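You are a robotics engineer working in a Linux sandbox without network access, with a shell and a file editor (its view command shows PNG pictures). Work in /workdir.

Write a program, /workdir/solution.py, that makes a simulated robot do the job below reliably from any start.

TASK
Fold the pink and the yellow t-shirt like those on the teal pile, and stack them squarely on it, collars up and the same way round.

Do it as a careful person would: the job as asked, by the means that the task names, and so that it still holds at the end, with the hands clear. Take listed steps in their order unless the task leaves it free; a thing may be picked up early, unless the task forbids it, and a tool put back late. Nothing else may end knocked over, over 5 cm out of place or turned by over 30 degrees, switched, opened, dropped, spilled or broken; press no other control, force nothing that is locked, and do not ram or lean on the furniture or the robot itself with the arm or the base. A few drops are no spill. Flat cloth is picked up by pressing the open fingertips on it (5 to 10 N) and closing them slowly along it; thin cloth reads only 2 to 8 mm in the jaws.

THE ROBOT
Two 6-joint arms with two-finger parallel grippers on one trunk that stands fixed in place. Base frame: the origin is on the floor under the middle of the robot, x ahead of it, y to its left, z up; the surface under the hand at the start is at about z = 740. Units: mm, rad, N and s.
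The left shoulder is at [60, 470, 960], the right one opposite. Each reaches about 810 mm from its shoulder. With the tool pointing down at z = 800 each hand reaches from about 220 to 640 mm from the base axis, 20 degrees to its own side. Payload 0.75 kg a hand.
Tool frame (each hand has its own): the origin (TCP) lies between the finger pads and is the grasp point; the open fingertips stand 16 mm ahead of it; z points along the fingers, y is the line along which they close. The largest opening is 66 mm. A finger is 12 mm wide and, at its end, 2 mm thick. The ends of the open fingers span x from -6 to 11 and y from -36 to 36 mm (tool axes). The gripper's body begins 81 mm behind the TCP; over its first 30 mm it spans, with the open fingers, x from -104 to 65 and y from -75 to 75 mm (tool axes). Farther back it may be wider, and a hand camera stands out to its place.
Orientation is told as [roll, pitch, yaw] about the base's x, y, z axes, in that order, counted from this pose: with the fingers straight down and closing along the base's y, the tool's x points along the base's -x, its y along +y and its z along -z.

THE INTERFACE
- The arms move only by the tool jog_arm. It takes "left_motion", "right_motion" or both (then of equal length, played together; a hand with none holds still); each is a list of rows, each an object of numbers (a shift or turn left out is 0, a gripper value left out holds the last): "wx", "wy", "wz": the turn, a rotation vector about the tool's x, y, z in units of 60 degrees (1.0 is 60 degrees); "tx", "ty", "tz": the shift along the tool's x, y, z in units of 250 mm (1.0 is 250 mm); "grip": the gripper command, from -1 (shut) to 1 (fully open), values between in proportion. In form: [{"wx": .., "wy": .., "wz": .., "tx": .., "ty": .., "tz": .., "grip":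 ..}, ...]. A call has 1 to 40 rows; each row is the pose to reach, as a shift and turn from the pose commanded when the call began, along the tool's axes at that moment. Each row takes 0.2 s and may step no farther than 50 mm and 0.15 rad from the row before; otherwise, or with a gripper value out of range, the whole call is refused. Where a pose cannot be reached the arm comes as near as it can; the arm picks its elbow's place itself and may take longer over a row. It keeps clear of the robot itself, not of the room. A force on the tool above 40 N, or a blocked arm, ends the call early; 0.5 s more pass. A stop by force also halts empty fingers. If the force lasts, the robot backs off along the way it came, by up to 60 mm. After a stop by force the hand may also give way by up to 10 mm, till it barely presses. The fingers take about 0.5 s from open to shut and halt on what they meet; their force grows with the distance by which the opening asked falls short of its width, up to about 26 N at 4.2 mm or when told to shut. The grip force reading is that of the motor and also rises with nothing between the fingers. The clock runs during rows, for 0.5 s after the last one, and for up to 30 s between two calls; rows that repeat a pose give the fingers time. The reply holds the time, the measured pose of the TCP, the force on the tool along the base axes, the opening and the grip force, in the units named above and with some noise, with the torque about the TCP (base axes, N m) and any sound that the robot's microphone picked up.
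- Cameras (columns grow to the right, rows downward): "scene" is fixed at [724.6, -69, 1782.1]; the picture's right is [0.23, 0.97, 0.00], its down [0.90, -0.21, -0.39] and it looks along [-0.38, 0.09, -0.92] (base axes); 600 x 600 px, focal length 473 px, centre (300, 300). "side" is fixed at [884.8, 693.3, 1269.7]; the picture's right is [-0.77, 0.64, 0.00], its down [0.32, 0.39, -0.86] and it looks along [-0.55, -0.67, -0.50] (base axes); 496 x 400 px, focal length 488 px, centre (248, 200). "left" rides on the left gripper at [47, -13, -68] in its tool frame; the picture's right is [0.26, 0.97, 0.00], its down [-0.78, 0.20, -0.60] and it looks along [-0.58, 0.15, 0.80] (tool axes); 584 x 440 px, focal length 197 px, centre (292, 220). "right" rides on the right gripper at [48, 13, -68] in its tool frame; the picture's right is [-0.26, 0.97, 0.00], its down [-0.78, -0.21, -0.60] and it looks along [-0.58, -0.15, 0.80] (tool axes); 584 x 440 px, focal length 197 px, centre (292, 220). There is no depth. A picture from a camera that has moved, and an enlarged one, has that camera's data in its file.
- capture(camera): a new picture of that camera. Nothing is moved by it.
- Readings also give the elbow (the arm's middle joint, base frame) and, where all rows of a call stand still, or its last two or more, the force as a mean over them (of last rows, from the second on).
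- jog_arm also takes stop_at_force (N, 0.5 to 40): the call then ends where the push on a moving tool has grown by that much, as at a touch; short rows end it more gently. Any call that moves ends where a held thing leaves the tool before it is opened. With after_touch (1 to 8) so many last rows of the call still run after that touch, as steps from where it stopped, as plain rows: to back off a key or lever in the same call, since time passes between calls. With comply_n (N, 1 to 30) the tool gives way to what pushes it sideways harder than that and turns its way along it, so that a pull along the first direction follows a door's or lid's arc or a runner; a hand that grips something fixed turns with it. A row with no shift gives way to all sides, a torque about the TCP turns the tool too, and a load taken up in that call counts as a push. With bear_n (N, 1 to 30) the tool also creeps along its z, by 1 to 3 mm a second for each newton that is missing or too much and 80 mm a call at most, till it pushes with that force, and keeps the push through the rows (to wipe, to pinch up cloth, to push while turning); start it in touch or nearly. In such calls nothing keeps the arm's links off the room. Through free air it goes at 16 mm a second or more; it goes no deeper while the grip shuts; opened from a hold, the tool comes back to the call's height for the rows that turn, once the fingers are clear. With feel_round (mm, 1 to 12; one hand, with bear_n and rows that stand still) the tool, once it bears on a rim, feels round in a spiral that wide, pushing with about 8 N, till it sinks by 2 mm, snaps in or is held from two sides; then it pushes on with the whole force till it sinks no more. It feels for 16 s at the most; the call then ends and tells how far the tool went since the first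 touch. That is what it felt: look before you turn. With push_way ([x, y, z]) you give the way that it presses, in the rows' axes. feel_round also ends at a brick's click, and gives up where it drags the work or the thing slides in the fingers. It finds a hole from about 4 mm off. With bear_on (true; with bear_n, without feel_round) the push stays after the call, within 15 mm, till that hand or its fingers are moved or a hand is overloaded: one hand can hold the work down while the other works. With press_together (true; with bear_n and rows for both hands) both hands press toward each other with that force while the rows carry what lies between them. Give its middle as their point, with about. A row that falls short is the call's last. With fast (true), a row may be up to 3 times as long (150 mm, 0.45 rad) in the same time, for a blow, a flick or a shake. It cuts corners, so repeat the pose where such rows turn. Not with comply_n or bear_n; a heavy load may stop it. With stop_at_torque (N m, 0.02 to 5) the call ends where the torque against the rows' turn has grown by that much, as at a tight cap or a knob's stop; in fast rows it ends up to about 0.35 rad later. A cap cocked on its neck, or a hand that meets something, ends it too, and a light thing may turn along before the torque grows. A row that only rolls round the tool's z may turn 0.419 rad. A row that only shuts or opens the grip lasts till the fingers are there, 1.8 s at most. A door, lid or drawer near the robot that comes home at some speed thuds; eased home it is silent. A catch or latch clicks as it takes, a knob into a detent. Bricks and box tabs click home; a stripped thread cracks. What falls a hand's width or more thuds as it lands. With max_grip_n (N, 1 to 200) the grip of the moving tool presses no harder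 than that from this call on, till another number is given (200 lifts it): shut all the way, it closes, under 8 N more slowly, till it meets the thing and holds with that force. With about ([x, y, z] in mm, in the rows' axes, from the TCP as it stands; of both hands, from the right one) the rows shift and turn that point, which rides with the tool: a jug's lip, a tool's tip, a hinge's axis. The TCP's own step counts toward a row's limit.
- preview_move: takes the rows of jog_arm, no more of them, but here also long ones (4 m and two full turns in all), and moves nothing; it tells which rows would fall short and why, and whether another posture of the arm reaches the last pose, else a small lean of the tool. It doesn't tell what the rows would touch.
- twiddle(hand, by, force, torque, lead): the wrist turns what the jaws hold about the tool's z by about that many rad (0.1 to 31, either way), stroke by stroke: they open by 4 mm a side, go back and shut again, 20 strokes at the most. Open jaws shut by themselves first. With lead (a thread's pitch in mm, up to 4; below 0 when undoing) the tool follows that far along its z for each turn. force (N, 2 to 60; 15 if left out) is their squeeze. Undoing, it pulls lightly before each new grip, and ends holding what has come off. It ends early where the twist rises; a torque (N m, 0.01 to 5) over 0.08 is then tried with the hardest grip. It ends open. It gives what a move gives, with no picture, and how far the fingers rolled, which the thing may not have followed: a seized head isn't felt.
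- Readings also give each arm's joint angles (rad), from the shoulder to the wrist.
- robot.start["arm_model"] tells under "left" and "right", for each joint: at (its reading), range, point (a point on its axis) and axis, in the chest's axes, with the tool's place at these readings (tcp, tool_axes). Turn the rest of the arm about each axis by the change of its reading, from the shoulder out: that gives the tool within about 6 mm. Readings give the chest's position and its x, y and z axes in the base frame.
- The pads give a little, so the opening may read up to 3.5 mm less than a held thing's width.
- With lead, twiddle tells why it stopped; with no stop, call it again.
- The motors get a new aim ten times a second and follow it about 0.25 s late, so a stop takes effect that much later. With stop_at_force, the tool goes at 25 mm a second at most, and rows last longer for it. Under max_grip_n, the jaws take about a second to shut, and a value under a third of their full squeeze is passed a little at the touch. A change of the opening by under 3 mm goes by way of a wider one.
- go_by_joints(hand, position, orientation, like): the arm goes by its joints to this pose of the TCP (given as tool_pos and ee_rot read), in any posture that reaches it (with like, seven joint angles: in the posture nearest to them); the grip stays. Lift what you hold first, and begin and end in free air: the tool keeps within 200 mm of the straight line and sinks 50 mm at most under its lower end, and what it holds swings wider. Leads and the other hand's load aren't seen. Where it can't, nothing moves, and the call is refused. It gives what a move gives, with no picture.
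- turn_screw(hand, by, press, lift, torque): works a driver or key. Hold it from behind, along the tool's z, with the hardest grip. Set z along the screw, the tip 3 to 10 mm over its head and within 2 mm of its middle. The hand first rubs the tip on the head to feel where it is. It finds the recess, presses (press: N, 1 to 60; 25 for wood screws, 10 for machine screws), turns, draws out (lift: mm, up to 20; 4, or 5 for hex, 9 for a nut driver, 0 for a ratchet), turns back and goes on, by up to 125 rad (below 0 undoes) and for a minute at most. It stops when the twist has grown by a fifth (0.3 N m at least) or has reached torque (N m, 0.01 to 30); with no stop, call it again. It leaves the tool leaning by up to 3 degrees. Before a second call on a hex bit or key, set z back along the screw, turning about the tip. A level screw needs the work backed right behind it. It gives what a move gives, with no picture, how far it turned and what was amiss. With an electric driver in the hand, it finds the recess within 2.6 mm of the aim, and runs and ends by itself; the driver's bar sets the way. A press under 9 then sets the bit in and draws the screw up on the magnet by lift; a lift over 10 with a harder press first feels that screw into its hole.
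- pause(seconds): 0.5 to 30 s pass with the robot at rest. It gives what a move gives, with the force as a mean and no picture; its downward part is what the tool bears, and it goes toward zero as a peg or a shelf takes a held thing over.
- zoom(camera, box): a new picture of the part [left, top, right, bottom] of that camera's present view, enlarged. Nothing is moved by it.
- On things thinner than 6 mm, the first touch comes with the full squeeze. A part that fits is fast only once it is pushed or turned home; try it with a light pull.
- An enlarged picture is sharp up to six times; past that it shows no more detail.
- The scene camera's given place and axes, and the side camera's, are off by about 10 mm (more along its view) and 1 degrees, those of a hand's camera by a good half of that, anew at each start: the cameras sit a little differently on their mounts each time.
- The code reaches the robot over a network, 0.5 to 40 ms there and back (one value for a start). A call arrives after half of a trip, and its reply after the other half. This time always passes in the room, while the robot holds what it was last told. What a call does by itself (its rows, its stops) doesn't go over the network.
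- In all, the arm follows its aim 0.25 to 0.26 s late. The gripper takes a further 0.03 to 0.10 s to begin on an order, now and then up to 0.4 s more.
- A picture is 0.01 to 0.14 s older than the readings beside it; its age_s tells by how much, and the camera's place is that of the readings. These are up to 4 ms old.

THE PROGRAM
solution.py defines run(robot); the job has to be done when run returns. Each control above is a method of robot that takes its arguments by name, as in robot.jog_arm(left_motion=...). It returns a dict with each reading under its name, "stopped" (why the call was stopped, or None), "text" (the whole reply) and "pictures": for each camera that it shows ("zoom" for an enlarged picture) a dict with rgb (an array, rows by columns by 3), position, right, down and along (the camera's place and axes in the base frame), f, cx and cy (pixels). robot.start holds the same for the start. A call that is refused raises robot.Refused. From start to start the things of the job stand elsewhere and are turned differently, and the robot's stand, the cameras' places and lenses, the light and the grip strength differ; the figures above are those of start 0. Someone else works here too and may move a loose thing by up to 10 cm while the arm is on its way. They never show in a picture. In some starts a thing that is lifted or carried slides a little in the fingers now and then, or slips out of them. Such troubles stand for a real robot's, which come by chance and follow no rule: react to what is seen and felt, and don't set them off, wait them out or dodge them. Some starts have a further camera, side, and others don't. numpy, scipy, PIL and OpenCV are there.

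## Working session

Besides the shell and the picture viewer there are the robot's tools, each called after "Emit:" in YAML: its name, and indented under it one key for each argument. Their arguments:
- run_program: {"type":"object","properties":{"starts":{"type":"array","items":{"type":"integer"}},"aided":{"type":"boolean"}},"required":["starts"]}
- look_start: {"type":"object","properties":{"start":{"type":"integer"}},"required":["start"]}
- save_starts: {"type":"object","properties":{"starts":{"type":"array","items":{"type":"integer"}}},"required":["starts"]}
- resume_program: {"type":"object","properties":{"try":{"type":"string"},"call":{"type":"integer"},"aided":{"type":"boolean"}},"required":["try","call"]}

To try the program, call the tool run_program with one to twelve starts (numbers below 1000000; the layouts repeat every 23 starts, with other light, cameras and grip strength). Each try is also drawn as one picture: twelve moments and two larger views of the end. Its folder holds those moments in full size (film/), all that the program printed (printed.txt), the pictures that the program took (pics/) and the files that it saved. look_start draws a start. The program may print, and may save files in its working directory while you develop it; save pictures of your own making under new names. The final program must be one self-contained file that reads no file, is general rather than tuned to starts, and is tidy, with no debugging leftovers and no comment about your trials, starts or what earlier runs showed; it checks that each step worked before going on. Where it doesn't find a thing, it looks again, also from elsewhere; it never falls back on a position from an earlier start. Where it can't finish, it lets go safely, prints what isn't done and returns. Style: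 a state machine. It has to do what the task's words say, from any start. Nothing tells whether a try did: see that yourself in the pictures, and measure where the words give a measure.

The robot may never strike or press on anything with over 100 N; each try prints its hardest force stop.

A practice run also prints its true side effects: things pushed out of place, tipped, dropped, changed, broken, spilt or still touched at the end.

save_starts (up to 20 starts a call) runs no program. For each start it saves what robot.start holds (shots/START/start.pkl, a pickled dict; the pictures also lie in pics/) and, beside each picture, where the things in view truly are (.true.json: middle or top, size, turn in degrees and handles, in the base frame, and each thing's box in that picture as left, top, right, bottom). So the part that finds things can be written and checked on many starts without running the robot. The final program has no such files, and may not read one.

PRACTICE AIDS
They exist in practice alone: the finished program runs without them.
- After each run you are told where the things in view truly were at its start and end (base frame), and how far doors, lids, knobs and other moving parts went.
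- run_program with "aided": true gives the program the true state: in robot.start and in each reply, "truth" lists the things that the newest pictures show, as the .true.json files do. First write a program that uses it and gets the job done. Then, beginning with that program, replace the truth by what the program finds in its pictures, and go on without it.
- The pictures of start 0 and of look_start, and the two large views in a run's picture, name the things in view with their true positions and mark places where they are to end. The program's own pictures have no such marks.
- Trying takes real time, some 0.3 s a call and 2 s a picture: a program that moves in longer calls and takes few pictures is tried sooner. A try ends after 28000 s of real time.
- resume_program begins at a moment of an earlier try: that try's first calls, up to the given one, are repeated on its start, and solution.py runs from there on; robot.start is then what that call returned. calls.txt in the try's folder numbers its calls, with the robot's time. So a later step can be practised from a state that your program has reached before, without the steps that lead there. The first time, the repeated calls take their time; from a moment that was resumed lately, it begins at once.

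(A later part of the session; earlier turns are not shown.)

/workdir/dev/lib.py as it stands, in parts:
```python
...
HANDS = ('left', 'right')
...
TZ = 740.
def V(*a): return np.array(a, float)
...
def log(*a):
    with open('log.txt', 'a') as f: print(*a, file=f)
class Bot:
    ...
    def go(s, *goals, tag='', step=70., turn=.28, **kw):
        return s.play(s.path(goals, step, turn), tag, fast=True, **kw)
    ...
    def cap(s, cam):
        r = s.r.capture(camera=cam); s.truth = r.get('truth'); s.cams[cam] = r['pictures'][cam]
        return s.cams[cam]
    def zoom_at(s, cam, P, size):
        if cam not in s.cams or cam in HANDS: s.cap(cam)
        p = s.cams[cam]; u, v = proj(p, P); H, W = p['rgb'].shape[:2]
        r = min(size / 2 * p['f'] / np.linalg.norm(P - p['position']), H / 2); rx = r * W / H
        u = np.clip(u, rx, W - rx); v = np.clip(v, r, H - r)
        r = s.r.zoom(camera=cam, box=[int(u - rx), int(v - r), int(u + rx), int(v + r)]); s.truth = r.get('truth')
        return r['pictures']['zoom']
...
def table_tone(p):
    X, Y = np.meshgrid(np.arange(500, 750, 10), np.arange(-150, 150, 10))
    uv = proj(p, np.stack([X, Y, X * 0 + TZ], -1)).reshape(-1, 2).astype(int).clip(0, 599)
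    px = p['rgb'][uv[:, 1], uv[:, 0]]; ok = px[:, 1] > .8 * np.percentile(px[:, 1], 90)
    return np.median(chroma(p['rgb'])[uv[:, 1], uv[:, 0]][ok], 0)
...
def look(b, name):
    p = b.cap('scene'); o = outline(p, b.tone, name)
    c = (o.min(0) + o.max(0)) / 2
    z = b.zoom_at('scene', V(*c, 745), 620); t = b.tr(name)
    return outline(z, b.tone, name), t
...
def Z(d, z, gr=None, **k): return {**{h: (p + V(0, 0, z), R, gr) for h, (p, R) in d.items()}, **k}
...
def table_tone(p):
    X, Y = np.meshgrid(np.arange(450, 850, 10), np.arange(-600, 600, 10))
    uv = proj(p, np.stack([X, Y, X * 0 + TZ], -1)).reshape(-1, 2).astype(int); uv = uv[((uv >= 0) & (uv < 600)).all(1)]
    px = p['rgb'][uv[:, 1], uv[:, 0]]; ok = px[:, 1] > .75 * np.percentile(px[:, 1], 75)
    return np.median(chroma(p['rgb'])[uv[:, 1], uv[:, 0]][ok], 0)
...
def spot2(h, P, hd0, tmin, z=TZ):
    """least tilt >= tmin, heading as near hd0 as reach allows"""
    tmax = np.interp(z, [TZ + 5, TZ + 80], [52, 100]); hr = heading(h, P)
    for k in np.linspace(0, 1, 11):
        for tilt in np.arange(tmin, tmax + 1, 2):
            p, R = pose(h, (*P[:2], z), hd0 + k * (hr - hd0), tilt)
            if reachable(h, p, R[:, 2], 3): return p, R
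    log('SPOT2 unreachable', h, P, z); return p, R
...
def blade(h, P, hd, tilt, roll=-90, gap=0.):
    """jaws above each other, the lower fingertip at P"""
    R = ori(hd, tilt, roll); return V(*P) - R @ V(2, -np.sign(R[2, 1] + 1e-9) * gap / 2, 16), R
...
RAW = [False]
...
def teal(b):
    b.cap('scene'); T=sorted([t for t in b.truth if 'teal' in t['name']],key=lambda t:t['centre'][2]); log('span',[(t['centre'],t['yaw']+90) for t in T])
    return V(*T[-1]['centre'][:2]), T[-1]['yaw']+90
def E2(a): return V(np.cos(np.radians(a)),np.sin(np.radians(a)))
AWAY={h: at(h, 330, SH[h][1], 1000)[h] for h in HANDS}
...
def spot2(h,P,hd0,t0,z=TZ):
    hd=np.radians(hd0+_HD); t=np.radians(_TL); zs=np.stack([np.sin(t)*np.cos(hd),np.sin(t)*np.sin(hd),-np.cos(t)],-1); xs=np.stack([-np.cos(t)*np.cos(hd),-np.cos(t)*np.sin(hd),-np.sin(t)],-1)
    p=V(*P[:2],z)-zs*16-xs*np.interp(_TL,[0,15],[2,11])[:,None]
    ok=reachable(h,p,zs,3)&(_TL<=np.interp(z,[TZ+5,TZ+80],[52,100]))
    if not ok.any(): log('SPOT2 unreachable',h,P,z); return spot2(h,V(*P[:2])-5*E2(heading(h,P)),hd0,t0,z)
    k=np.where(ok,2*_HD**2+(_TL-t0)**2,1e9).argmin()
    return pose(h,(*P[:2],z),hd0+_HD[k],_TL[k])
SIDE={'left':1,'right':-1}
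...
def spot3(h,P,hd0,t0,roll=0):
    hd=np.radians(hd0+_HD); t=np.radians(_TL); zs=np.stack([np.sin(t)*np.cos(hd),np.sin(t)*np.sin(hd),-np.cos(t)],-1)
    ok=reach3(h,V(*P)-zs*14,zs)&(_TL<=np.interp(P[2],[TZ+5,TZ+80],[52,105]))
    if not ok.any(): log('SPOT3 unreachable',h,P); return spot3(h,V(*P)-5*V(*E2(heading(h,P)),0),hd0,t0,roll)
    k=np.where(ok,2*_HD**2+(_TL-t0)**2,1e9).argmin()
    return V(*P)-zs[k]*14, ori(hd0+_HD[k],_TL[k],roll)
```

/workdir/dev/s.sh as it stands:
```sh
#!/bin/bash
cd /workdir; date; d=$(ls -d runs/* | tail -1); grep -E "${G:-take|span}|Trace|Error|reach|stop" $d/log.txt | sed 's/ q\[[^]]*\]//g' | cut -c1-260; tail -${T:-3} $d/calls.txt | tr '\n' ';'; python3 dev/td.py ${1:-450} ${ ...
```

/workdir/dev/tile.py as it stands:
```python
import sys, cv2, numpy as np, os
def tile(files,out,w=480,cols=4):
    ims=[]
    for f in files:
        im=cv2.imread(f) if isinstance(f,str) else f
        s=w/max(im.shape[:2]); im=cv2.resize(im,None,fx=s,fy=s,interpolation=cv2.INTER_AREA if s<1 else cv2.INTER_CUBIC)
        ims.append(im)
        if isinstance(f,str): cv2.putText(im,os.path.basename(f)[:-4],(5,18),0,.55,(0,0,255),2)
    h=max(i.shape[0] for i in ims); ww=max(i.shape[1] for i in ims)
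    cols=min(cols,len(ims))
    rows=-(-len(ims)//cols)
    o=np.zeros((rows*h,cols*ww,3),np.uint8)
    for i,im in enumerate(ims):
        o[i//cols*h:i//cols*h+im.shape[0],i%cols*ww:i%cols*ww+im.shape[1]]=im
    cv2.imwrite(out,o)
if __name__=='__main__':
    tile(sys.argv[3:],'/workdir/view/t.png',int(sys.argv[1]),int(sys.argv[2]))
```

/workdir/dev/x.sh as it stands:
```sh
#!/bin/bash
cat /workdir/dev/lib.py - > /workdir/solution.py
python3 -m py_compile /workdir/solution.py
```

```bash
cd /workdir
dev/x.sh <<'E'
@guard
def run(robot):
    b=Bot(robot); b.tone=table_tone(b.cap('scene')); name='yellow'
    def W(c,a,z,g=None,**k): return {'right':(*spot2('right',c-78*E2(a),70,38,TZ+z),g),'left':(*spot2('left',c+78*E2(a),-70,38,TZ+z),g),**k}
    c0,c1=V(428,-5),V(430,100)
    b.go(W(c0,135,90,-1),W(c0,135,35),W(c0,135,-8,n=2),*[W(c0+k*(c1-c0),135-100*k,-8,step=30) for k in np.linspace(0,1,7)[1:]],W(c1,35,90),AWAY,tag='take')
    look(b,name); h='right'
    S=lambda P,z,g=None,**k:{h:(*spot2(h,P,20,25,z),g),**k}
    c=V(698,-443); T=V(420,-110)
    b.go(S(c,860,1),S(c,795,n=2),S(c,757,n=2),S(T,757,step=30),S(T,860),AWAY,tag='take'); teal(b); b.zoom_at('scene',V(450,0,760),550); b.zoom_at('side',V(430,100,770),350)
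    O,t=look(b,name); log('span',cv2.boxPoints(cv2.minAreaRect(O.astype(np.float32))).tolist())
E
```

```text
(no output)
```

Emit:
resume_program:
  try: "025_start15"
  call: 63
  aided: true

```text
start 15: the program ran to its end; ended at 128 s after 11 calls; force stops 0; side effects: shirt pile was pushed out of place; picture: runs/046_start15/film.png
truly, at the start (base frame, mm): pink t-shirt middle [441.0, 371.0, 766.0], its own corners (two of the hem, then the upper outer ends) [[460.0, 367.0, 741.0], [418.0, 419.0, 741.0], [392.0, 452.0, 745.0], [516.0, 306.0, 741.0]], the middle of its top edge [426.0, 485.0, 741.0], 24% lying open; yellow t-shirt middle [434.0, -359.0, 766.0], its own corners (two of the hem, then the upper outer ends) [[421.0, -346.0, 741.0], [427.0, -413.0, 741.0], [432.0, -454.0, 745.0], [406.0, -264.0, 741.0]], the middle of its top edge [386.0, -463.0, 741.0], 24% lying open
truly, at the end (base frame, mm): pink t-shirt middle [441.0, 371.0, 766.0], its own corners (two of the hem, then the upper outer ends) [[460.0, 367.0, 741.0], [418.0, 419.0, 741.0], [392.0, 452.0, 745.0], [516.0, 306.0, 741.0]], the middle of its top edge [426.0, 485.0, 741.0], 24% lying open; yellow t-shirt middle [421.0, 101.0, 756.0], its own corners (two of the hem, then the upper outer ends) [[340.0, 117.0, 764.0], [388.0, 20.0, 777.0], [428.0, 89.0, 753.0], [414.0, 76.0, 745.0]], the middle of its top edge [346.0, 85.0, 742.0], 23% lying open; folded teal t-shirt middle [429.0, -129.0, 771.0], turned -91.0 degrees; folded teal t-shirt middle [441.0, -130.0, 750.0], turned -94.0 degrees
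```

```bash
cd /workdir; cat dev/td.py; dev/s.sh 400 4
```

```text
import sys, json, cv2, numpy as np, os
sys.path.insert(0,'/workdir/dev')
from tile import tile
def load(f):
    p={k:np.array(v) for k,v in json.load(open(f[:-4]+'.json')).items()}; p['rgb']=cv2.imread(f)[...,::-1].copy(); return p
def proj(p, P):
    d = np.asarray(P, float) - p['position']; z = d @ p['along']
    return np.stack([p['cx'] + p['f'] * (d @ p['right']) / z, p['cy'] + p['f'] * (d @ p['down']) / z], -1)
def td(f,size=600,z=745,res=1.,c=None):
    p=load(f); H,W=p['rgb'].shape[:2]
    r=p['along']+((W/2-p['cx'])*p['right']+(H/2-p['cy'])*p['down'])/p['f']
    if c is None: c=p['position']+r*(z-p['position'][2])/r[2]
    x0,y0=round(c[0]/10)*10+size/2,round(c[1]/10)*10+size/2
    X,Y=np.meshgrid(np.arange(x0,x0-size,-res),np.arange(y0,y0-size,-res),indexing='ij')
    uv=proj(p,np.stack([X,Y,X*0+z],-1)).astype(np.float32)
    im=cv2.remap(p['rgb'],uv[...,0],uv[...,1],cv2.INTER_CUBIC)[...,::-1].copy()
    for x in range(0,1200,50):
        if x%100==0: cv2.putText(im,str(x),(0,int((x0-x)/res)+4),0,.45,(255,0,0),1)
        for y in range(-900,900,50): cv2.circle(im,(int((y0-y)/res),int((x0-x)/res)),1,(255,0,0),-1)
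    for y in range(-900,900,100): cv2.putText(im,str(y),(int((y0-y)/res)-12,im.shape[0]-4),0,.45,(255,0,0),1)
    cv2.putText(im,f.split('/')[-3][4:]+' '+os.path.basename(f)[:3],(40,18),0,.6,(0,0,255),2)
    return im
if __name__=='__main__':
    size=int(os.environ.get('SIZE',600)); z=float(os.environ.get('Z',745))
    tile([td(f,size,z,size/int(sys.argv[1])) if 'zoom' in f and load(f)['position'][2]>1600 else f for f in sys.argv[3:]],'/workdir/view/t.png',int(sys.argv[1]),int(sys.argv[2]))
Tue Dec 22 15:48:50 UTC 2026
[22|120.6] take(31) l:[326.9 467.8 993.2] e[-3.1 -2.2 -6.8] a1.4 F[-1.1 -0.3 -4.9] w0.0 r:[ 326.5 -469.   993.1] e[-3.5  1.  -6.9] a1.8 F[-0.5  1.6 -5.7] w0.1  
[29|128.0] take(33) l:[327.8 468.3 995.1] e[-2.2 -1.7 -4.9] a1.1 F[ 1.4  0.3 -3.7] w0.0 r:[ 325.6 -469.2  990.9] e[-4.4  0.8 -9.1] a1.6 F[-0.4  0.1 -5.2] w66.2  
span [([441.0, -130.0, 750.0], -4.0), ([429.0, -129.0, 771.0], -1.0)]
span [[312.2965393066406, 198.0879364013672], [326.3255920410156, 1.539334774017334], [525.257080078125, 15.738494873046875], [511.2280578613281, 212.28709411621094]]
72 128.2 s zoom;73 128.2 s capture;74 128.3 s zoom;
```

View /workdir/view/t.png

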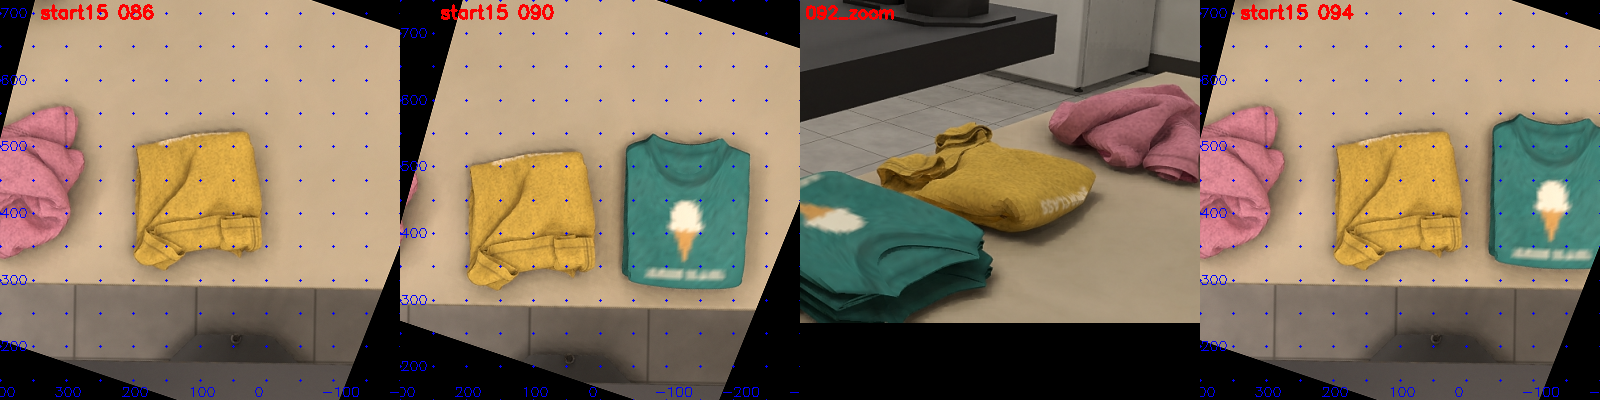

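```bash
cd /workdir; dev/x.sh <<'E'
@guard
def run(robot):
    b=Bot(robot); b.tone=table_tone(b.cap('scene')); name='yellow'
    A={'left':V(372,162),'right':V(378,42)}
    g={'right':spot2('right',A['right']-12*E2(60),80,38),'left':spot2('left',A['left']-10*E2(-45),-80,38)}
    b.go(Z(g, 90, .6, step=110, turn=.4), Z(g, 35, n=2), Z(g, -22, n=3), Z(g, -23, -1),Z(g,-22), tag='take'); RAW[0]=True
    b.zoom_at('side',V(400,100,790),350)
    w=65
    P=lambda x,y,z,t,r,g=None,w=w,**k:{'right':(*spot3('right',(x,y-w,TZ+z),80,t,-r),g),'left':(*spot3('left',(x,y+w,TZ+z),-80,t,r),g),'step':50,**k}
    cx,cy,H=430,-130,42
    b.go(P(380,102,50,45,15),P(430,102,150,65,60),P(450,102,H+210,75,80),tag='take'); b.zoom_at('side',V(440,100,860),400)
    b.go(P(cx-95,cy,H+210,75,80),{'n':2},P(cx-90,cy,H+150,75,90),tag='take'); b.zoom_at('side',V(380,cy,860),400)
    b.go(P(cx-25,cy,H+130,75,115),P(cx+30,cy,H+85,75,135),P(cx+55,cy,H+45,70,150),tag='take'); b.zoom_at('side',V(440,cy,800),400)
    b.go(P(cx+55,cy,H+45,70,150,0),P(cx+55,cy,H+60,70,150,w=w+60,step=25),P(cx+50,cy,H+160,60,90,w=w+110),P(cx,cy,H+220,20,0,w=w+200),tag='take'); RAW[0]=False; b.go(AWAY)
    b.zoom_at('side',V(440,cy,800),400); look(b,name)
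E
```

```text
(no output)
```

Emit:
resume_program:
  try: "046_start15"
  call: 74
  aided: true

```text
start 15: the program ran to its end; ended at 145 s after 15 calls; force stops 0; side effects: shirt pile was pushed out of place; picture: runs/047_start15/film.png
truly, at the start (base frame, mm): pink t-shirt middle [441.0, 371.0, 766.0], its own corners (two of the hem, then the upper outer ends) [[460.0, 367.0, 741.0], [418.0, 419.0, 741.0], [392.0, 452.0, 745.0], [516.0, 306.0, 741.0]], the middle of its top edge [426.0, 485.0, 741.0], 24% lying open; yellow t-shirt middle [434.0, -359.0, 766.0], its own corners (two of the hem, then the upper outer ends) [[421.0, -346.0, 741.0], [427.0, -413.0, 741.0], [432.0, -454.0, 745.0], [406.0, -264.0, 741.0]], the middle of its top edge [386.0, -463.0, 741.0], 24% lying open
truly, at the end (base frame, mm): pink t-shirt middle [441.0, 371.0, 766.0], its own corners (two of the hem, then the upper outer ends) [[460.0, 367.0, 741.0], [418.0, 419.0, 741.0], [392.0, 452.0, 745.0], [516.0, 306.0, 741.0]], the middle of its top edge [426.0, 485.0, 741.0], 24% lying open; yellow t-shirt middle [474.0, -128.0, 801.0], its own corners (two of the hem, then the upper outer ends) [[559.0, -83.0, 742.0], [528.0, -213.0, 760.0], [465.0, -137.0, 808.0], [475.0, -148.0, 818.0]], the middle of its top edge [533.0, -129.0, 822.0], 21% lying open; folded teal t-shirt middle [429.0, -128.0, 771.0], turned -92.0 degrees; folded teal t-shirt middle [441.0, -130.0, 750.0], turned -94.0 degrees
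```

```bash
cd /workdir; Z=790 SIZE=400 dev/s.sh 450 3
```

```text
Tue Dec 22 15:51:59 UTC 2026
[15|132.2] take(12) l:[374.3 153.1 762.6] e[  9.1 -14.1  25.3] a3.3 F[-7.2  4.9 26. ] w12.9 r:[378.3  40.2 759.7] e[ 6.5  9.8 22.3] a2.4 F[-3.  -4.8 12.4] w10.4  
[35|134.7] take(9) l:[440.  173.4 984.4] e[ -7.7  -6.9 -11.2] a1.9 F[-0.8 -2.8 -5.3] w10.1 r:[435.4  30.5 979.8] e[-12.3   6.8 -15.8] a2.1 F[-0.5  3.  -6.1] w8.5  
[56|137.3] take(10) l:[333.4 -56.8 941.3] e[-4.3 -5.1  5.7] a1.1 F[ 1.5 -4.7  2.8] w10.0 r:[ 333.9 -203.   941.4] e[-3.8  5.3  5.8] a1.4 F[2.5 3.6 4.7] w8.4  
[70|139.0] take(5) l:[475.9 -56.4 832.9] e[-6.8 -4.4  1.1] a0.9 F[-10.2   6.6   4.6] w9.4 r:[ 474.9 -198.8  835.7] e[-7.8  9.2  3.9] a1.2 F[-8.6  0.8  4.2] w7.6  
[83|142.8] take(15) l:[ 430.   140.  1004.7] e[  0.8   0.3 -10.5] a2.0 F[ 1.4 -1.1 -3.7] w32.8 r:[ 431.3 -400.7 1012.3] e[ 2.1 -1.  -2.9] a2.0 F[11.  -1.3  2.9] w32.4  
87 144.6 s zoom;88 144.6 s capture;89 144.7 s zoom;
```

View /workdir/view/t.png

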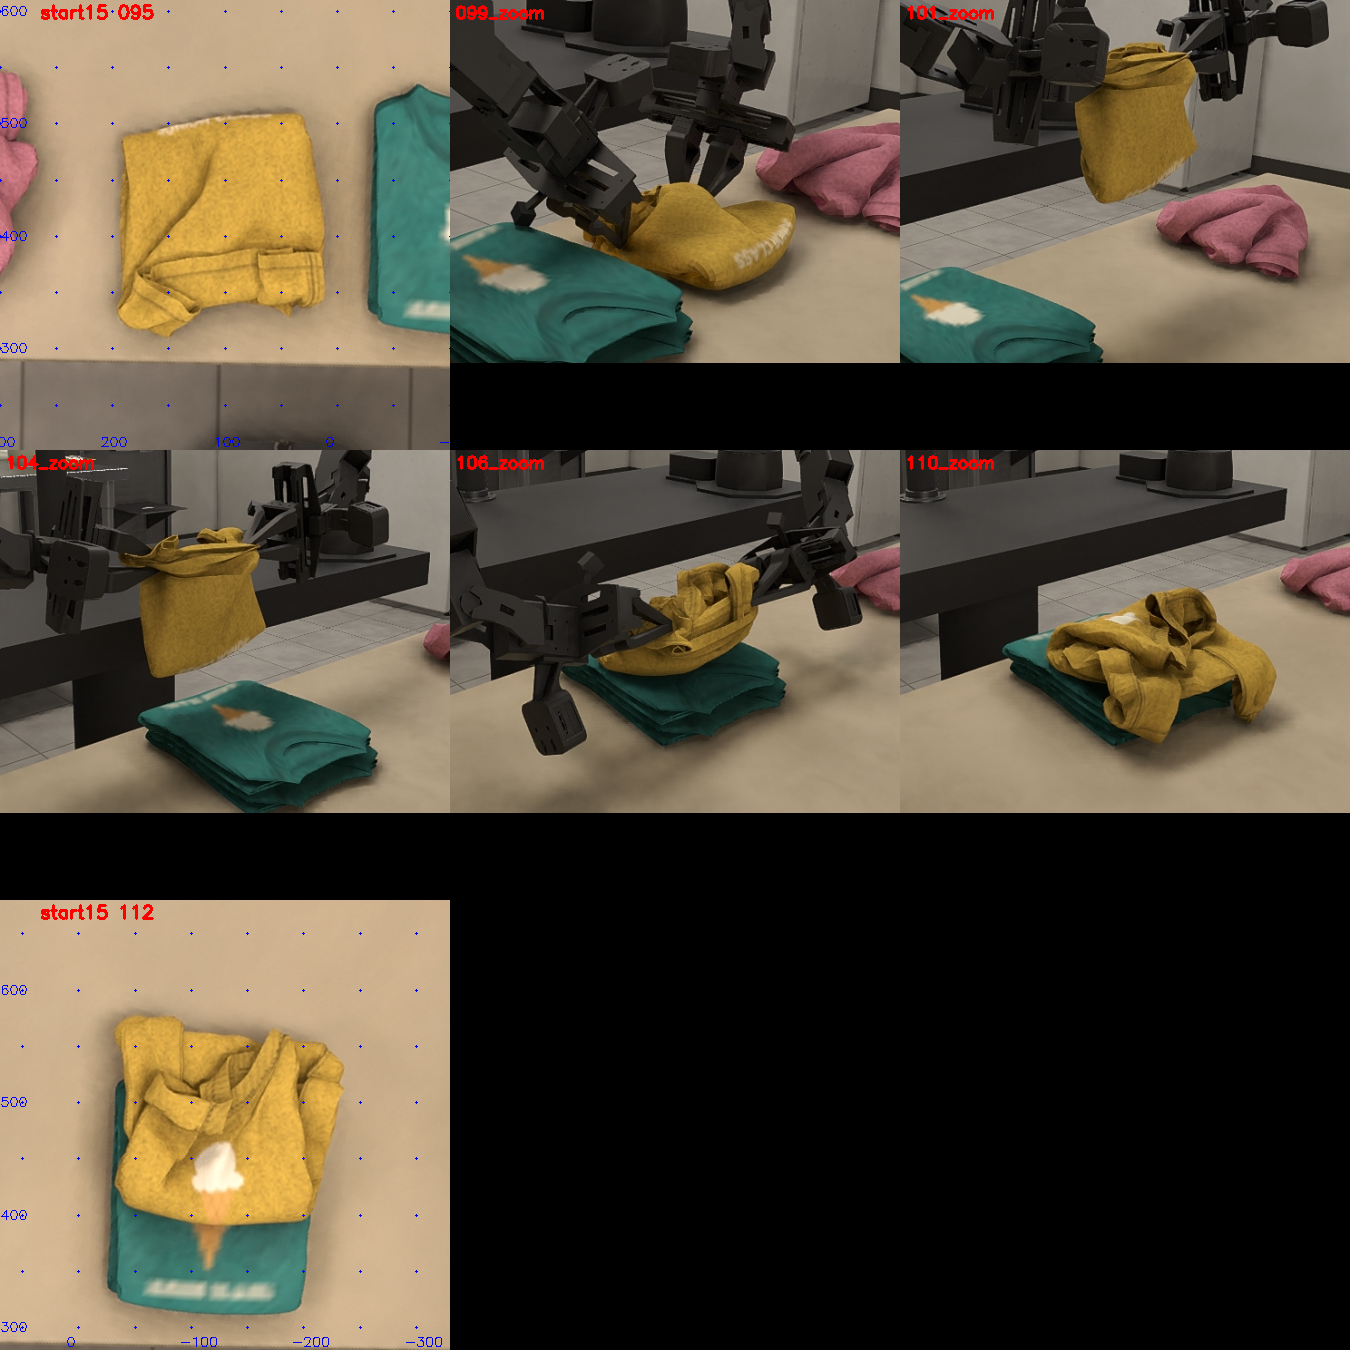

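```bash
cd /workdir; for r in 027 029 030; do echo "=== $r"; d=$(ls -d runs/$r*); awk '/^@guard/{p=1} p' $d/solution.py | tail -20; grep take $d/log.txt | cut -c1-250 | head -5; done
```

```text
=== 027
@guard
def run(robot):
    b=Bot(robot); b.tone=table_tone(b.cap('scene')); name='yellow'; h='right'
    grab(b,{h:pose(h,(362,-15,TZ),-90,0)},1,14)
    b.go({h:pose(h,(360,-15,TZ+90),-90,0),'step':45}); b.zoom_at('side',V(400,-20,790),350); b.zoom_at('scene',V(400,-20,790),350)
    b.go({h:pose(h,(430,-60,TZ+260),-80,0),'step':55}); b.zoom_at('side',V(430,-60,900),450)
    y=-445
    b.go({h:pose(h,(695,y-110,782+215),0,15)},{'n':3}); b.zoom_at('scene',V(695,y,850),450)
    b.go(*[{h:pose(h,(695,y+dy,782+z),0,15),'step':35} for dy,z in ((-85,175),(-20,125),(35,65),(65,25),(75,12))],tag='lay')
    drop(b,[h],.2,park=True); b.zoom_at('scene',V(695,y,790),400)
[13|118.1] take(8) r:[373.6 -10.1 762.5] e[11.6  6.9 21.5] a2.6 F[-4.4 -7.5 14.7] w9.3 q[-0.003, 1.08, 2.552]  
=== 029
@guard
def run(robot):
    b=Bot(robot); b.tone=table_tone(b.cap('scene')); name='yellow'; h='right'
    B=lambda y,z,g=None,**k:{h:(*blade(h,(422,y,TZ+z),83,55,90,55),g),**k}
    b.go(B(-10,90,.67),B(-5,20),B(0,-3,n=2),B(48,-3,step=16),tag='take'); b.cap(h); b.zoom_at('side',V(425,40,770),300)
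    b.go(B(48,-2,-1),tag='take'); b.cap(h)
    b.go({h:blade(h,(425,30,TZ+80),83,70),'step':35},{h:blade(h,(440,-20,TZ+220),75,85),'step':45}); b.zoom_at('side',V(440,20,880),450)
    y=-445
    b.go({h:blade(h,(700,y,782+215),0,85)},{'n':3}); b.cap(h); b.zoom_at('scene',V(740,y,850),450)
    b.go(*[{h:blade(h,(x,y,782+z),0,t),'step':35} for x,z,t in ((690,160,85),(650,100,80),(615,45,70),(608,12,62))],tag='lay'); b.cap(h)
    b.go({h:(*blade(h,(604,y,782+8),0,62,90,36),.1),'n':3},{h:blade(h,(550,y,782+10),0,62,90,36),'step':25},{h:blade(h,(530,y,782+120),0,60)},at(h,330,-470,1000)); b.zoom_at('scene',V(695,y,790),400)
[2|117.2] take(19) r:[416.1 -27.2 871.5] e[ -4.2 -78.1 102.8] a8.0 F[-7.7 -7.9  1.7] w55.0 q[1.183, 0.546, -3.047]  ['right hand out of reach, approached as far as the arm can: row 11 (row 11: joint 6 at its end (1 is at the shoulder); short by 20.0 
[5|118.3] take(2) r:[420.2  21.9 814.1] e[ -0.1 -29.   44.4] a3.5 F[-9.  -8.9  4. ] w0.2 q[1.154, 0.541, -3.054]  ['right hand out of reach, approached as far as the arm can: row 2 (row 2: joint 6 at its end (1 is at the shoulder); short by 54.0 mm a
=== 030
@guard
def run(robot):
    b=Bot(robot); b.tone=table_tone(b.cap('scene')); name='yellow'; h='right'
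    B=lambda y,z,g=None,**k:{h:(*blade(h,(422,y,TZ+z),83,55,-90,55),g),**k}
    b.go({h:blade(h,(422,-150,900),83,0)}); RAW[0]=True
    b.go(B(-10,90,.67),B(-5,20),B(0,-3,n=2),B(48,-3,step=16),tag='take'); b.cap(h); b.zoom_at('side',V(425,40,770),300)
    b.go(B(48,-2,-1),tag='take'); b.cap(h)
    b.go({h:blade(h,(425,30,TZ+80),83,60),'step':35},{h:blade(h,(440,-20,TZ+240),83,55),'step':45}); b.zoom_at('side',V(440,20,880),450)
    b.go({h:blade(h,(480,-200,TZ+270),83,0),'step':45}); RAW[0]=False; b.zoom_at('side',V(480,-200,900),450)
    y=-445
    b.go({h:blade2(h,(780,y,782+225),0)},{'n':3}); b.zoom_at('scene',V(740,y,850),450)
    b.go(*[{h:blade2(h,(x,y,782+z),0),'step':35} for x,z in ((750,170),(690,110),(630,55),(608,22))],tag='lay'); b.cap(h)
    p,R=b.cmd[h]
    b.go({h:(p,R,.1)},{h:(p-R[:,2]*50,R),'step':25},at(h,330,-470,1000)); b.zoom_at('scene',V(695,y,790),400)
[8|119.0] take(12) r:[425.4  48.6 772.2] e[ 1.1 -1.8  3.5] a0.3 F[ -8.4 -10.6   5.5] w54.9 q[1.634, 0.517, -0.478]  
[19|120.5] take(1) r:[425.9  49.2 771.9] e[ 1.6 -1.2  2.2] a0.2 F[-8.1 -7.6  5. ] w4.6 q[1.621, 0.517, -0.468]  
```

```bash
cd /workdir; dev/x.sh <<'E'
@guard
def run(robot):
    b=Bot(robot); b.tone=table_tone(b.cap('scene')); name='yellow'
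    y0=100; hw=94; x0=392
    B=lambda x,y,w,z,t,r,gap=0,g=None,**k:{**{h:(*blade(h,(x,y+SIDE[h]*w,TZ+z),-SIDE[h]*85,t,SIDE[h]*r,gap),g) for h in HANDS},'step':50,**k}
    b.go(B(x0,y0,hw+60,170,20,90,g=.85,step=100,turn=.4)); RAW[0]=True
    b.go(B(x0,y0,hw+15,70,52,90,60),B(x0,y0,hw+15,20,52,90,60),B(x0,y0,hw+12,-5,52,90,60,n=2),B(x0,y0,hw-32,-5,52,90,60,step=15),tag='take'); b.zoom_at('side',V(400,100,790),350)
    b.go(B(x0,y0,hw-32,-4,52,90,60,-1),tag='take'); w=hw-38
    b.go(B(x0,y0,w,50,75,90),B(x0+20,y0,w,110,85,120),B(x0+40,y0,w,190,85,170),tag='take'); b.zoom_at('side',V(440,100,860),400)
    cx,cy,H=430,-130,42; n=cx-108
    b.go(B(n+10,cy,w,H+160,85,180),B(n+25,cy,w,H+120,85,200),tag='take'); b.zoom_at('side',V(380,cy,860),400)
    b.go(B(n+75,cy,w,H+90,80,235),B(n+110,cy,w,H+50,75,260),B(n+120,cy,w,H+16,68,270),tag='take'); b.zoom_at('side',V(440,cy,800),400)
    b.go(B(n+120,cy,w,H+16,68,270,0,-.3),B(n+120,cy,w+55,H+25,68,270,step=20),B(n+120,cy,w+110,H+170,60,270),B(cx,cy,w+200,H+220,40,180),B(cx,cy,w+200,H+220,20,60),tag='take'); RAW[0]=False; b.go(AWAY)
    b.zoom_at('side',V(440,cy,800),400); look(b,name)
E
```

```text
(no output)
```

Emit:
resume_program:
  try: "046_start15"
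  call: 74
  aided: true

```text
start 15: the program ran to its end; ended at 152 s after 17 calls; force stops 0; side effects: shirt pile was pushed out of place; picture: runs/048_start15/film.png
truly, at the start (base frame, mm): pink t-shirt middle [441.0, 371.0, 766.0], its own corners (two of the hem, then the upper outer ends) [[460.0, 367.0, 741.0], [418.0, 419.0, 741.0], [392.0, 452.0, 745.0], [516.0, 306.0, 741.0]], the middle of its top edge [426.0, 485.0, 741.0], 24% lying open; yellow t-shirt middle [434.0, -359.0, 766.0], its own corners (two of the hem, then the upper outer ends) [[421.0, -346.0, 741.0], [427.0, -413.0, 741.0], [432.0, -454.0, 745.0], [406.0, -264.0, 741.0]], the middle of its top edge [386.0, -463.0, 741.0], 24% lying open
truly, at the end (base frame, mm): pink t-shirt middle [441.0, 370.0, 764.0], its own corners (two of the hem, then the upper outer ends) [[460.0, 367.0, 741.0], [418.0, 419.0, 741.0], [392.0, 452.0, 745.0], [516.0, 306.0, 741.0]], the middle of its top edge [424.0, 488.0, 742.0], 24% lying open; yellow t-shirt middle [431.0, -93.0, 805.0], its own corners (two of the hem, then the upper outer ends) [[571.0, -80.0, 758.0], [481.0, -205.0, 755.0], [405.0, -149.0, 836.0], [405.0, -69.0, 842.0]], the middle of its top edge [417.0, -18.0, 794.0], 23% lying open
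```

```bash
cd /workdir; Z=790 SIZE=400 dev/s.sh 450 4
```

```text
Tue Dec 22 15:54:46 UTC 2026
[9|132.5] take(9) l:[393.8 156.6 770. ] e[-0.7  0.3  1.5] a0.3 F[-6.3  4.8  6. ] w61.2 r:[407.3  44.7 792.5] e[12.8  1.  24. ] a2.5 F[ -7.8 -12.1  18.2] w59.9  
[20|133.8] take(1) l:[394.8 156.2 770. ] e[ 0.3 -0.1  0.5] a0.5 F[-5.   3.3  2.9] w7.7 r:[405.9  45.3 788.8] e[11.4  1.6 19.3] a2.1 F[-4.2 -7.6 14.4] w0.1  
[33|136.0] take(8) l:[426.8 168.2 921.7] e[-4.1 -3.9 -7.7] a1.0 F[-3.6 -0.3 -6.8] w7.4 r:[426.5  29.1 915.4] e[ -4.4   1.2 -14. ] a1.2 F[-1.2 -0.6 -6.1] w0.1  
[45|138.2] take(8) l:[341.  -56.6 900.7] e[-3.9  1.4 -0.8] a1.2 F[-7.3  7.6  4.9] w7.4 r:[ 340.6 -198.5  905.3] e[-4.3  3.5  3.8] a1.0 F[-8.   0.1  3.5] w0.1  
[57|140.0] take(6) l:[436.9 -59.  805.4] e[-1.8  0.4  1.4] a0.5 F[-9.2  8.9  4.9] w7.4 r:[ 438.  -199.9  809.6] e[-0.7  0.7  5.6] a1.0 F[-7.7 -3.4  5.1] w0.1  
[95|149.8] take(22) l:[ 432.   133.1 1014.6] e[ 0.7  2.4 -2.8] a1.1 F[-0.5  0.9 -0.8] w23.1 r:[ 432.9 -391.9 1014.2] e[ 1.6 -1.2 -3.2] a1.9 F[11.  -0.1  2.1] w22.9  
89 151.6 s zoom;90 151.6 s capture;91 151.7 s zoom;
```

View /workdir/view/t.png

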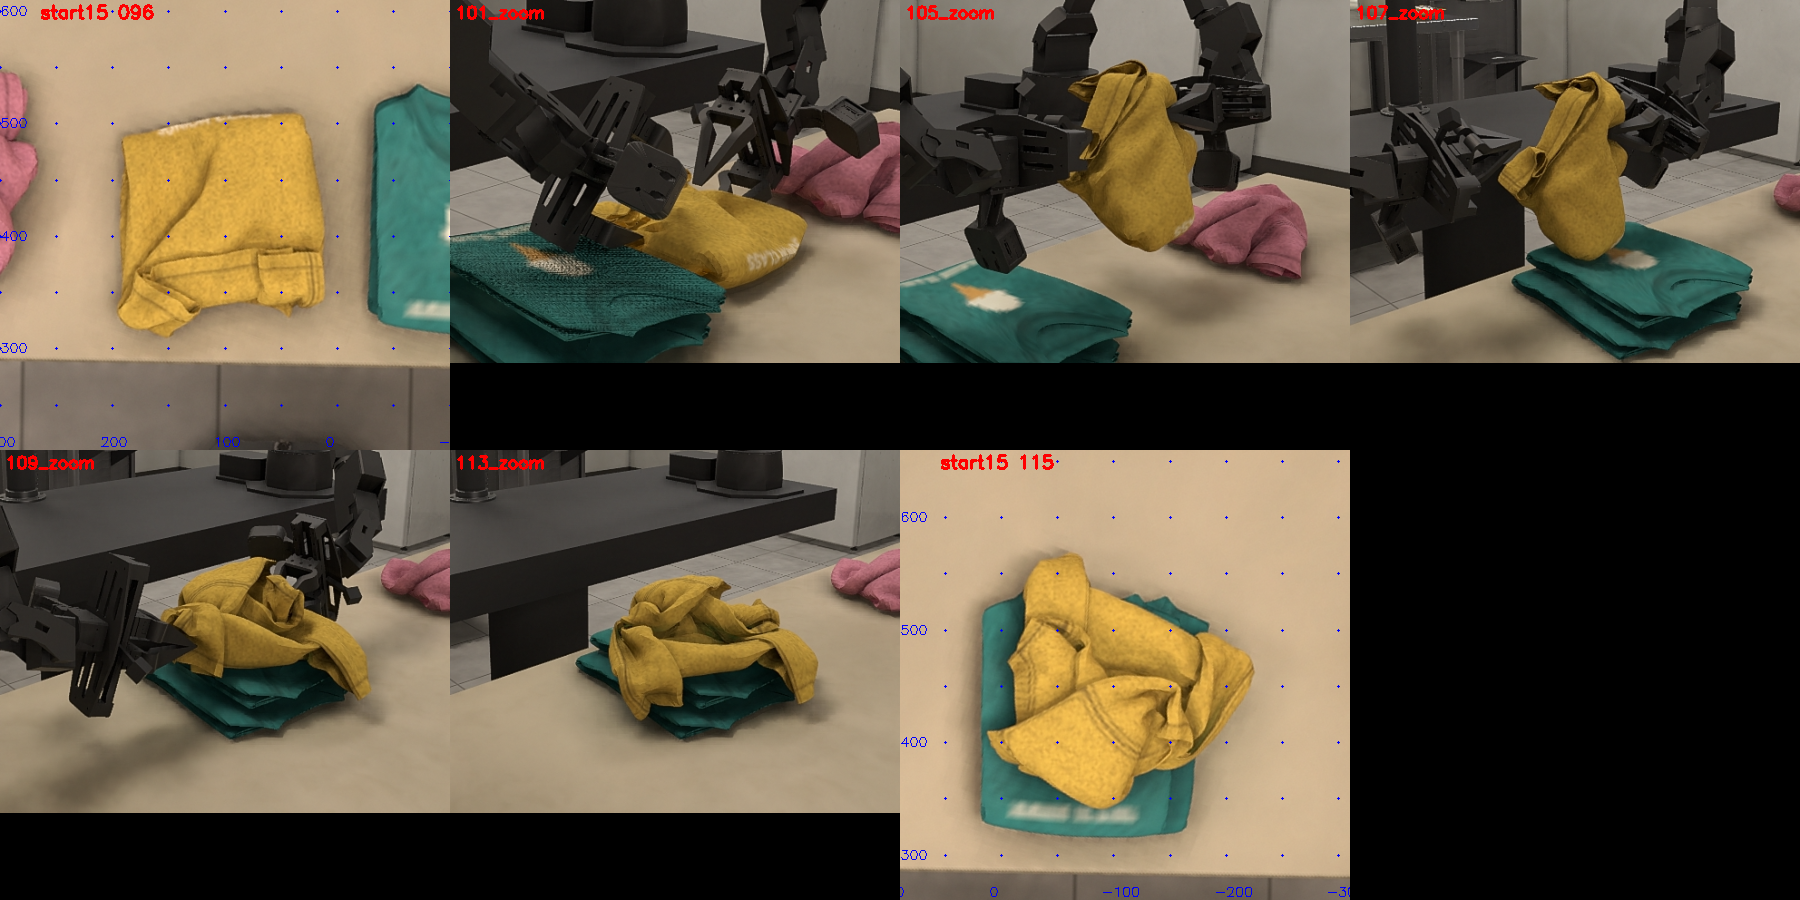

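```bash
cd /workdir; cat > dev/e_sc.py <<'E'
@guard
def run(robot):
    b=Bot(robot); b.tone=table_tone(b.cap('scene')); name='yellow'
    y0=100; hw=94; x0=392; h='right'
    S=lambda P,z,g=None,**k:{h:(*spot2(h,P,20,25,z),g),**k}
    c=V(430,-130); T=V(430,-225)
    b.go(S(c,860,1),S(c,795,n=2),S(c,757,n=2),S(T,757,step=30),S(T,900),tag='take')
    B=lambda x,y,w,z,t,r,gap=0,g=None,**k:{**{h:(*blade(h,(x,y+SIDE[h]*w,TZ+z),-SIDE[h]*85,t,SIDE[h]*r,gap),g) for h in HANDS},'step':50,**k}
    b.go(B(x0,y0,hw+60,170,20,90,g=.85,step=100,turn=.4)); RAW[0]=True
    b.go(B(x0,y0,hw+15,70,52,90,60),B(x0,y0,hw+15,20,52,90,60),B(x0,y0,hw+12,-5,52,90,60,n=2),B(x0,y0,hw-32,-5,52,90,60,step=15),tag='take'); b.zoom_at('side',V(400,100,790),350)
    b.go(B(x0,y0,hw-32,-4,52,90,60,-1),tag='take'); w=hw-38
    b.go(B(x0,y0,w,50,75,90),B(x0+20,y0,w,110,85,120),B(x0+40,y0,w,190,85,170),tag='take'); b.zoom_at('side',V(440,100,860),400)
    cx,cy,H=435,-210,42; n=cx-108
    b.go(B(n+10,cy,w,H+160,85,180),B(n+25,cy,w,H+120,85,200),tag='take'); b.zoom_at('side',V(380,cy,860),400)
    b.go(B(n+75,cy,w,H+90,80,235),B(n+110,cy,w,H+50,75,260),B(n+120,cy,w,H+16,68,270),tag='take'); b.zoom_at('side',V(440,cy,800),400)
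    b.go(B(n+120,cy,w,H+16,68,270,0,-.3),B(n+120,cy,w+55,H+25,68,270,step=20),B(n+120,cy,w+110,H+170,60,270),tag='take')
    b.zoom_at('side',V(440,cy,800),400); look(b,name)
E
dev/x.sh < dev/e_sc.py
```

```text
(no output)
```

Emit:
resume_program:
  try: "046_start15"
  call: 74
  aided: true

```text
start 15: the program ran to its end; ended at 147 s after 17 calls; force stops 0; side effects: shirt pile was pushed out of place; picture: runs/049_start15/film.png
truly, at the start (base frame, mm): pink t-shirt middle [441.0, 371.0, 766.0], its own corners (two of the hem, then the upper outer ends) [[460.0, 367.0, 741.0], [418.0, 419.0, 741.0], [392.0, 452.0, 745.0], [516.0, 306.0, 741.0]], the middle of its top edge [426.0, 485.0, 741.0], 24% lying open; yellow t-shirt middle [434.0, -359.0, 766.0], its own corners (two of the hem, then the upper outer ends) [[421.0, -346.0, 741.0], [427.0, -413.0, 741.0], [432.0, -454.0, 745.0], [406.0, -264.0, 741.0]], the middle of its top edge [386.0, -463.0, 741.0], 24% lying open
truly, at the end (base frame, mm): pink t-shirt middle [441.0, 370.0, 764.0], its own corners (two of the hem, then the upper outer ends) [[460.0, 367.0, 741.0], [418.0, 419.0, 741.0], [392.0, 452.0, 745.0], [516.0, 306.0, 741.0]], the middle of its top edge [425.0, 487.0, 741.0], 24% lying open; yellow t-shirt middle [451.0, -211.0, 796.0], its own corners (two of the hem, then the upper outer ends) [[586.0, -148.0, 745.0], [557.0, -307.0, 748.0], [434.0, -220.0, 810.0], [450.0, -231.0, 822.0]], the middle of its top edge [512.0, -226.0, 800.0], 27% lying open; folded teal t-shirt middle [430.0, -209.0, 771.0], turned -92.0 degrees; folded teal t-shirt middle [442.0, -211.0, 750.0], turned -94.0 degrees
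```

```bash
cd /workdir; Z=790 SIZE=400 dev/s.sh 450 4
```

```text
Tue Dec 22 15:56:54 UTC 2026
[3|132.4] take(17) r:[ 428.9 -224.7  910.1] e[-4.1 -0.8 -9. ] a1.0 F[-1.5  1.  -5.4] w66.1  
[12|136.0] take(9) l:[394.3 156.4 770.9] e[-0.2  0.1  2.4] a0.2 F[-6.6  4.2  5.4] w61.4 r:[395.4  41.6 771. ] e[ 0.9 -2.1  2.5] a0.3 F[-7.4 -9.2  3.5] w61.0  
[22|137.4] take(1) l:[395.1 155.6 771.2] e[ 0.6 -0.7  1.7] a0.4 F[-4.3  3.1  3.9] w8.5 r:[396.6  41.5 770.4] e[ 2.1 -2.2  0.9] a0.3 F[-3.8 -4.9  3.1] w6.1  
[40|139.5] take(8) l:[421.4 164.1 920. ] e[-9.5 -8.  -9.4] a1.9 F[-2.5 -3.2 -7.1] w8.2 r:[419.1  35.4 917.3] e[-11.8   7.5 -12.1] a1.5 F[-1.7  1.6 -6.4] w6.3  
[56|142.4] take(9) l:[ 347.1 -138.5  898.5] e[-2.8 -0.5 -3. ] a0.9 F[-7.2 10.6  3.7] w7.7 r:[ 348.4 -278.6  904.5] e[-1.5  3.4  3. ] a0.9 F[-6.1  0.7  3.9] w5.4  
[68|144.3] take(6) l:[ 441.1 -140.4  802.8] e[-2.6 -1.  -1.2] a0.3 F[-11.5  13.3   6.9] w7.2 r:[ 442.8 -278.   807.7] e[-0.9  2.6  3.7] a1.0 F[-8.7 -0.6  4.5] w4.9  
[77|146.7] take(8) l:[443.1 -38.8 933.4] e[ -0.7  -8.4 -26.6] a0.6 F[  9.8 -10.2  -5. ] w23.3 r:[ 440.7 -385.8  951.2] e[-3.1  3.8 -8.8] a2.0 F[-1.9  1.1 -6.2] w23.3  ['left hand out of reach, approached as far as the arm can: row 8 (row 8: joint 6 at its end 
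89 146.8 s zoom;90 146.8 s capture;91 146.9 s zoom;
```

View /workdir/view/t.png

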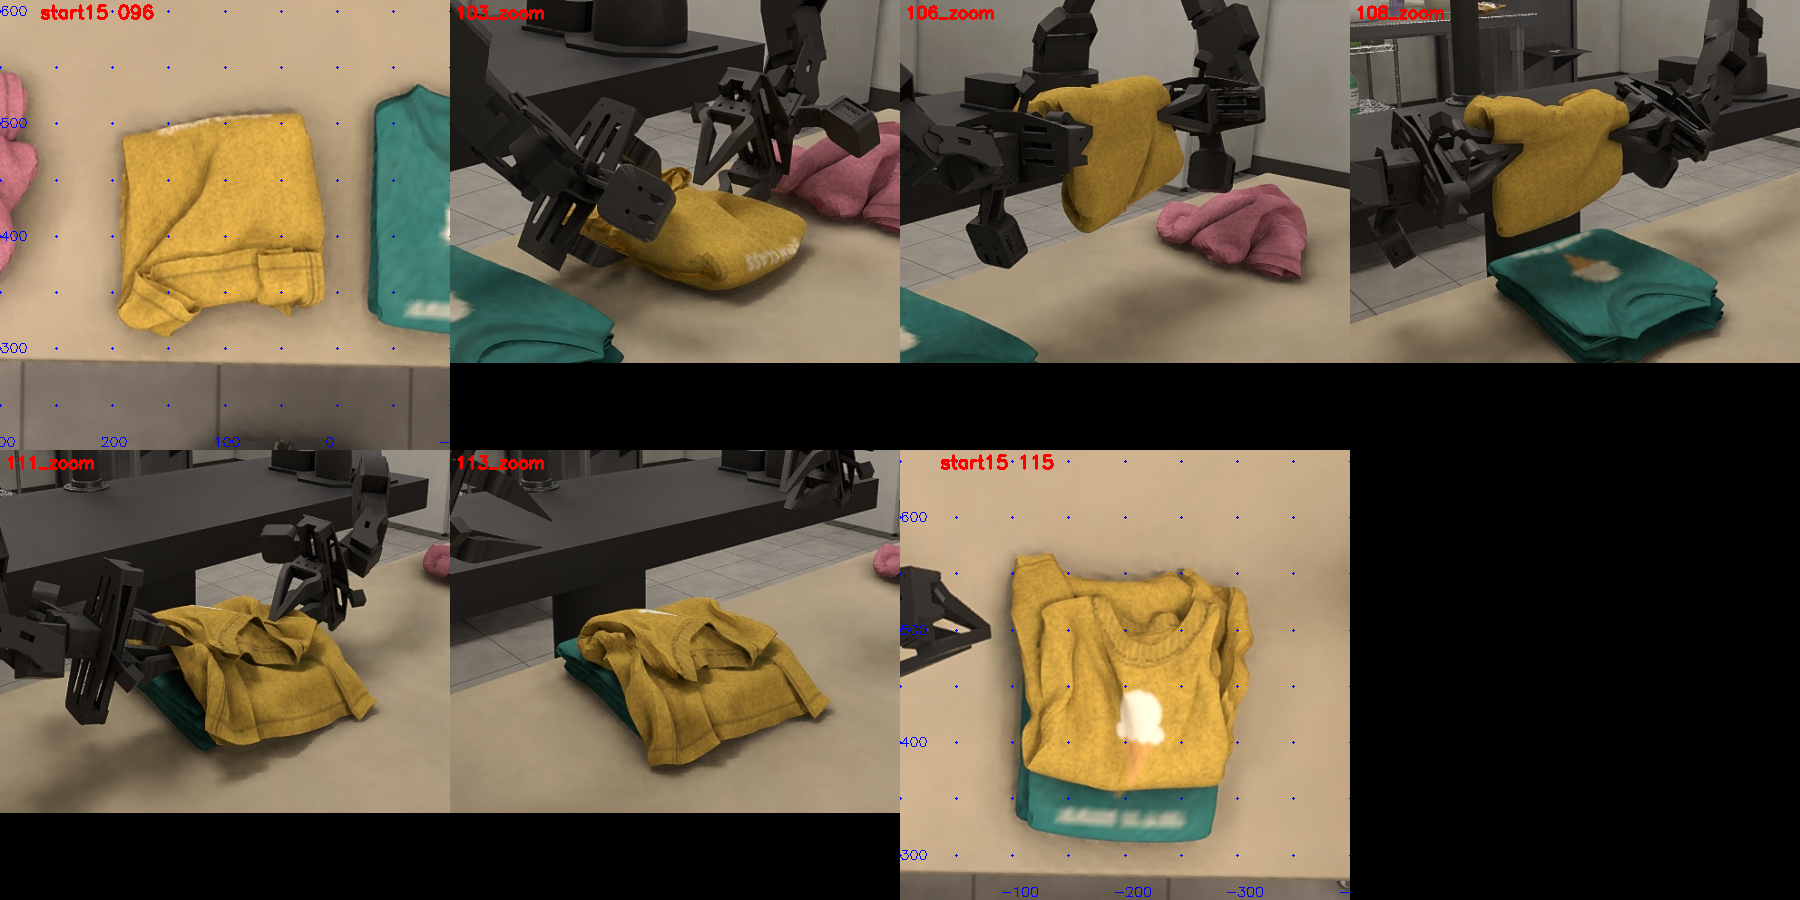

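```bash
cd /workdir; dev/x.sh <<'E'
@guard
def run(robot):
    b=Bot(robot); b.tone=table_tone(b.cap('scene')); name='yellow'; h='right'
    B=lambda x,y,w,z,t,r,gap=0,g=None,**k:{**{h:(*blade(h,(x,y+SIDE[h]*w,TZ+z),-SIDE[h]*70,t,SIDE[h]*r,gap),g) for h in HANDS},'step':50,**k}
    RAW[0]=True; b.go(B(440,-150,250,260,40,180),B(440,-100,300,260,20,60)); RAW[0]=False
    S=lambda P,z,g=None,**k:{h:(*spot2(h,P,20,25,z),g),**k}
    c=V(428,-212); T=V(705,-460)
    b.go(S(c,900,1),S(c,820,n=2),S(c,765,n=3),tag='take'); b.zoom_at('side',V(*c,800),400)
    b.go(S(T,765,step=30),tag='take'); b.zoom_at('side',V(*T,800),400); b.go(S(T,900),AWAY); teal(b);  b.zoom_at('side',V(*T,800),400); look(b,name)
E
```

```text
(no output)
```

Emit:
resume_program:
  try: "049_start15"
  call: 91
  aided: true

```text
start 15: the program ran to its end; ended at 159 s after 12 calls; force stops 0; side effects: none; picture: runs/050_start15/film.png
truly, at the start (base frame, mm): pink t-shirt middle [441.0, 371.0, 766.0], its own corners (two of the hem, then the upper outer ends) [[460.0, 367.0, 741.0], [418.0, 419.0, 741.0], [392.0, 452.0, 745.0], [516.0, 306.0, 741.0]], the middle of its top edge [426.0, 485.0, 741.0], 24% lying open; yellow t-shirt middle [434.0, -359.0, 766.0], its own corners (two of the hem, then the upper outer ends) [[421.0, -346.0, 741.0], [427.0, -413.0, 741.0], [432.0, -454.0, 745.0], [406.0, -264.0, 741.0]], the middle of its top edge [386.0, -463.0, 741.0], 24% lying open
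truly, at the end (base frame, mm): pink t-shirt middle [441.0, 370.0, 764.0], its own corners (two of the hem, then the upper outer ends) [[460.0, 367.0, 741.0], [418.0, 419.0, 741.0], [392.0, 452.0, 745.0], [516.0, 306.0, 741.0]], the middle of its top edge [425.0, 487.0, 741.0], 24% lying open; yellow t-shirt middle [719.0, -420.0, 793.0], its own corners (two of the hem, then the upper outer ends) [[850.0, -334.0, 744.0], [830.0, -511.0, 742.0], [703.0, -434.0, 803.0], [723.0, -447.0, 811.0]], the middle of its top edge [783.0, -432.0, 795.0], 28% lying open; folded teal t-shirt middle [695.0, -416.0, 771.0], turned -86.0 degrees; folded teal t-shirt middle [709.0, -413.0, 750.0], turned -89.0 degrees
```

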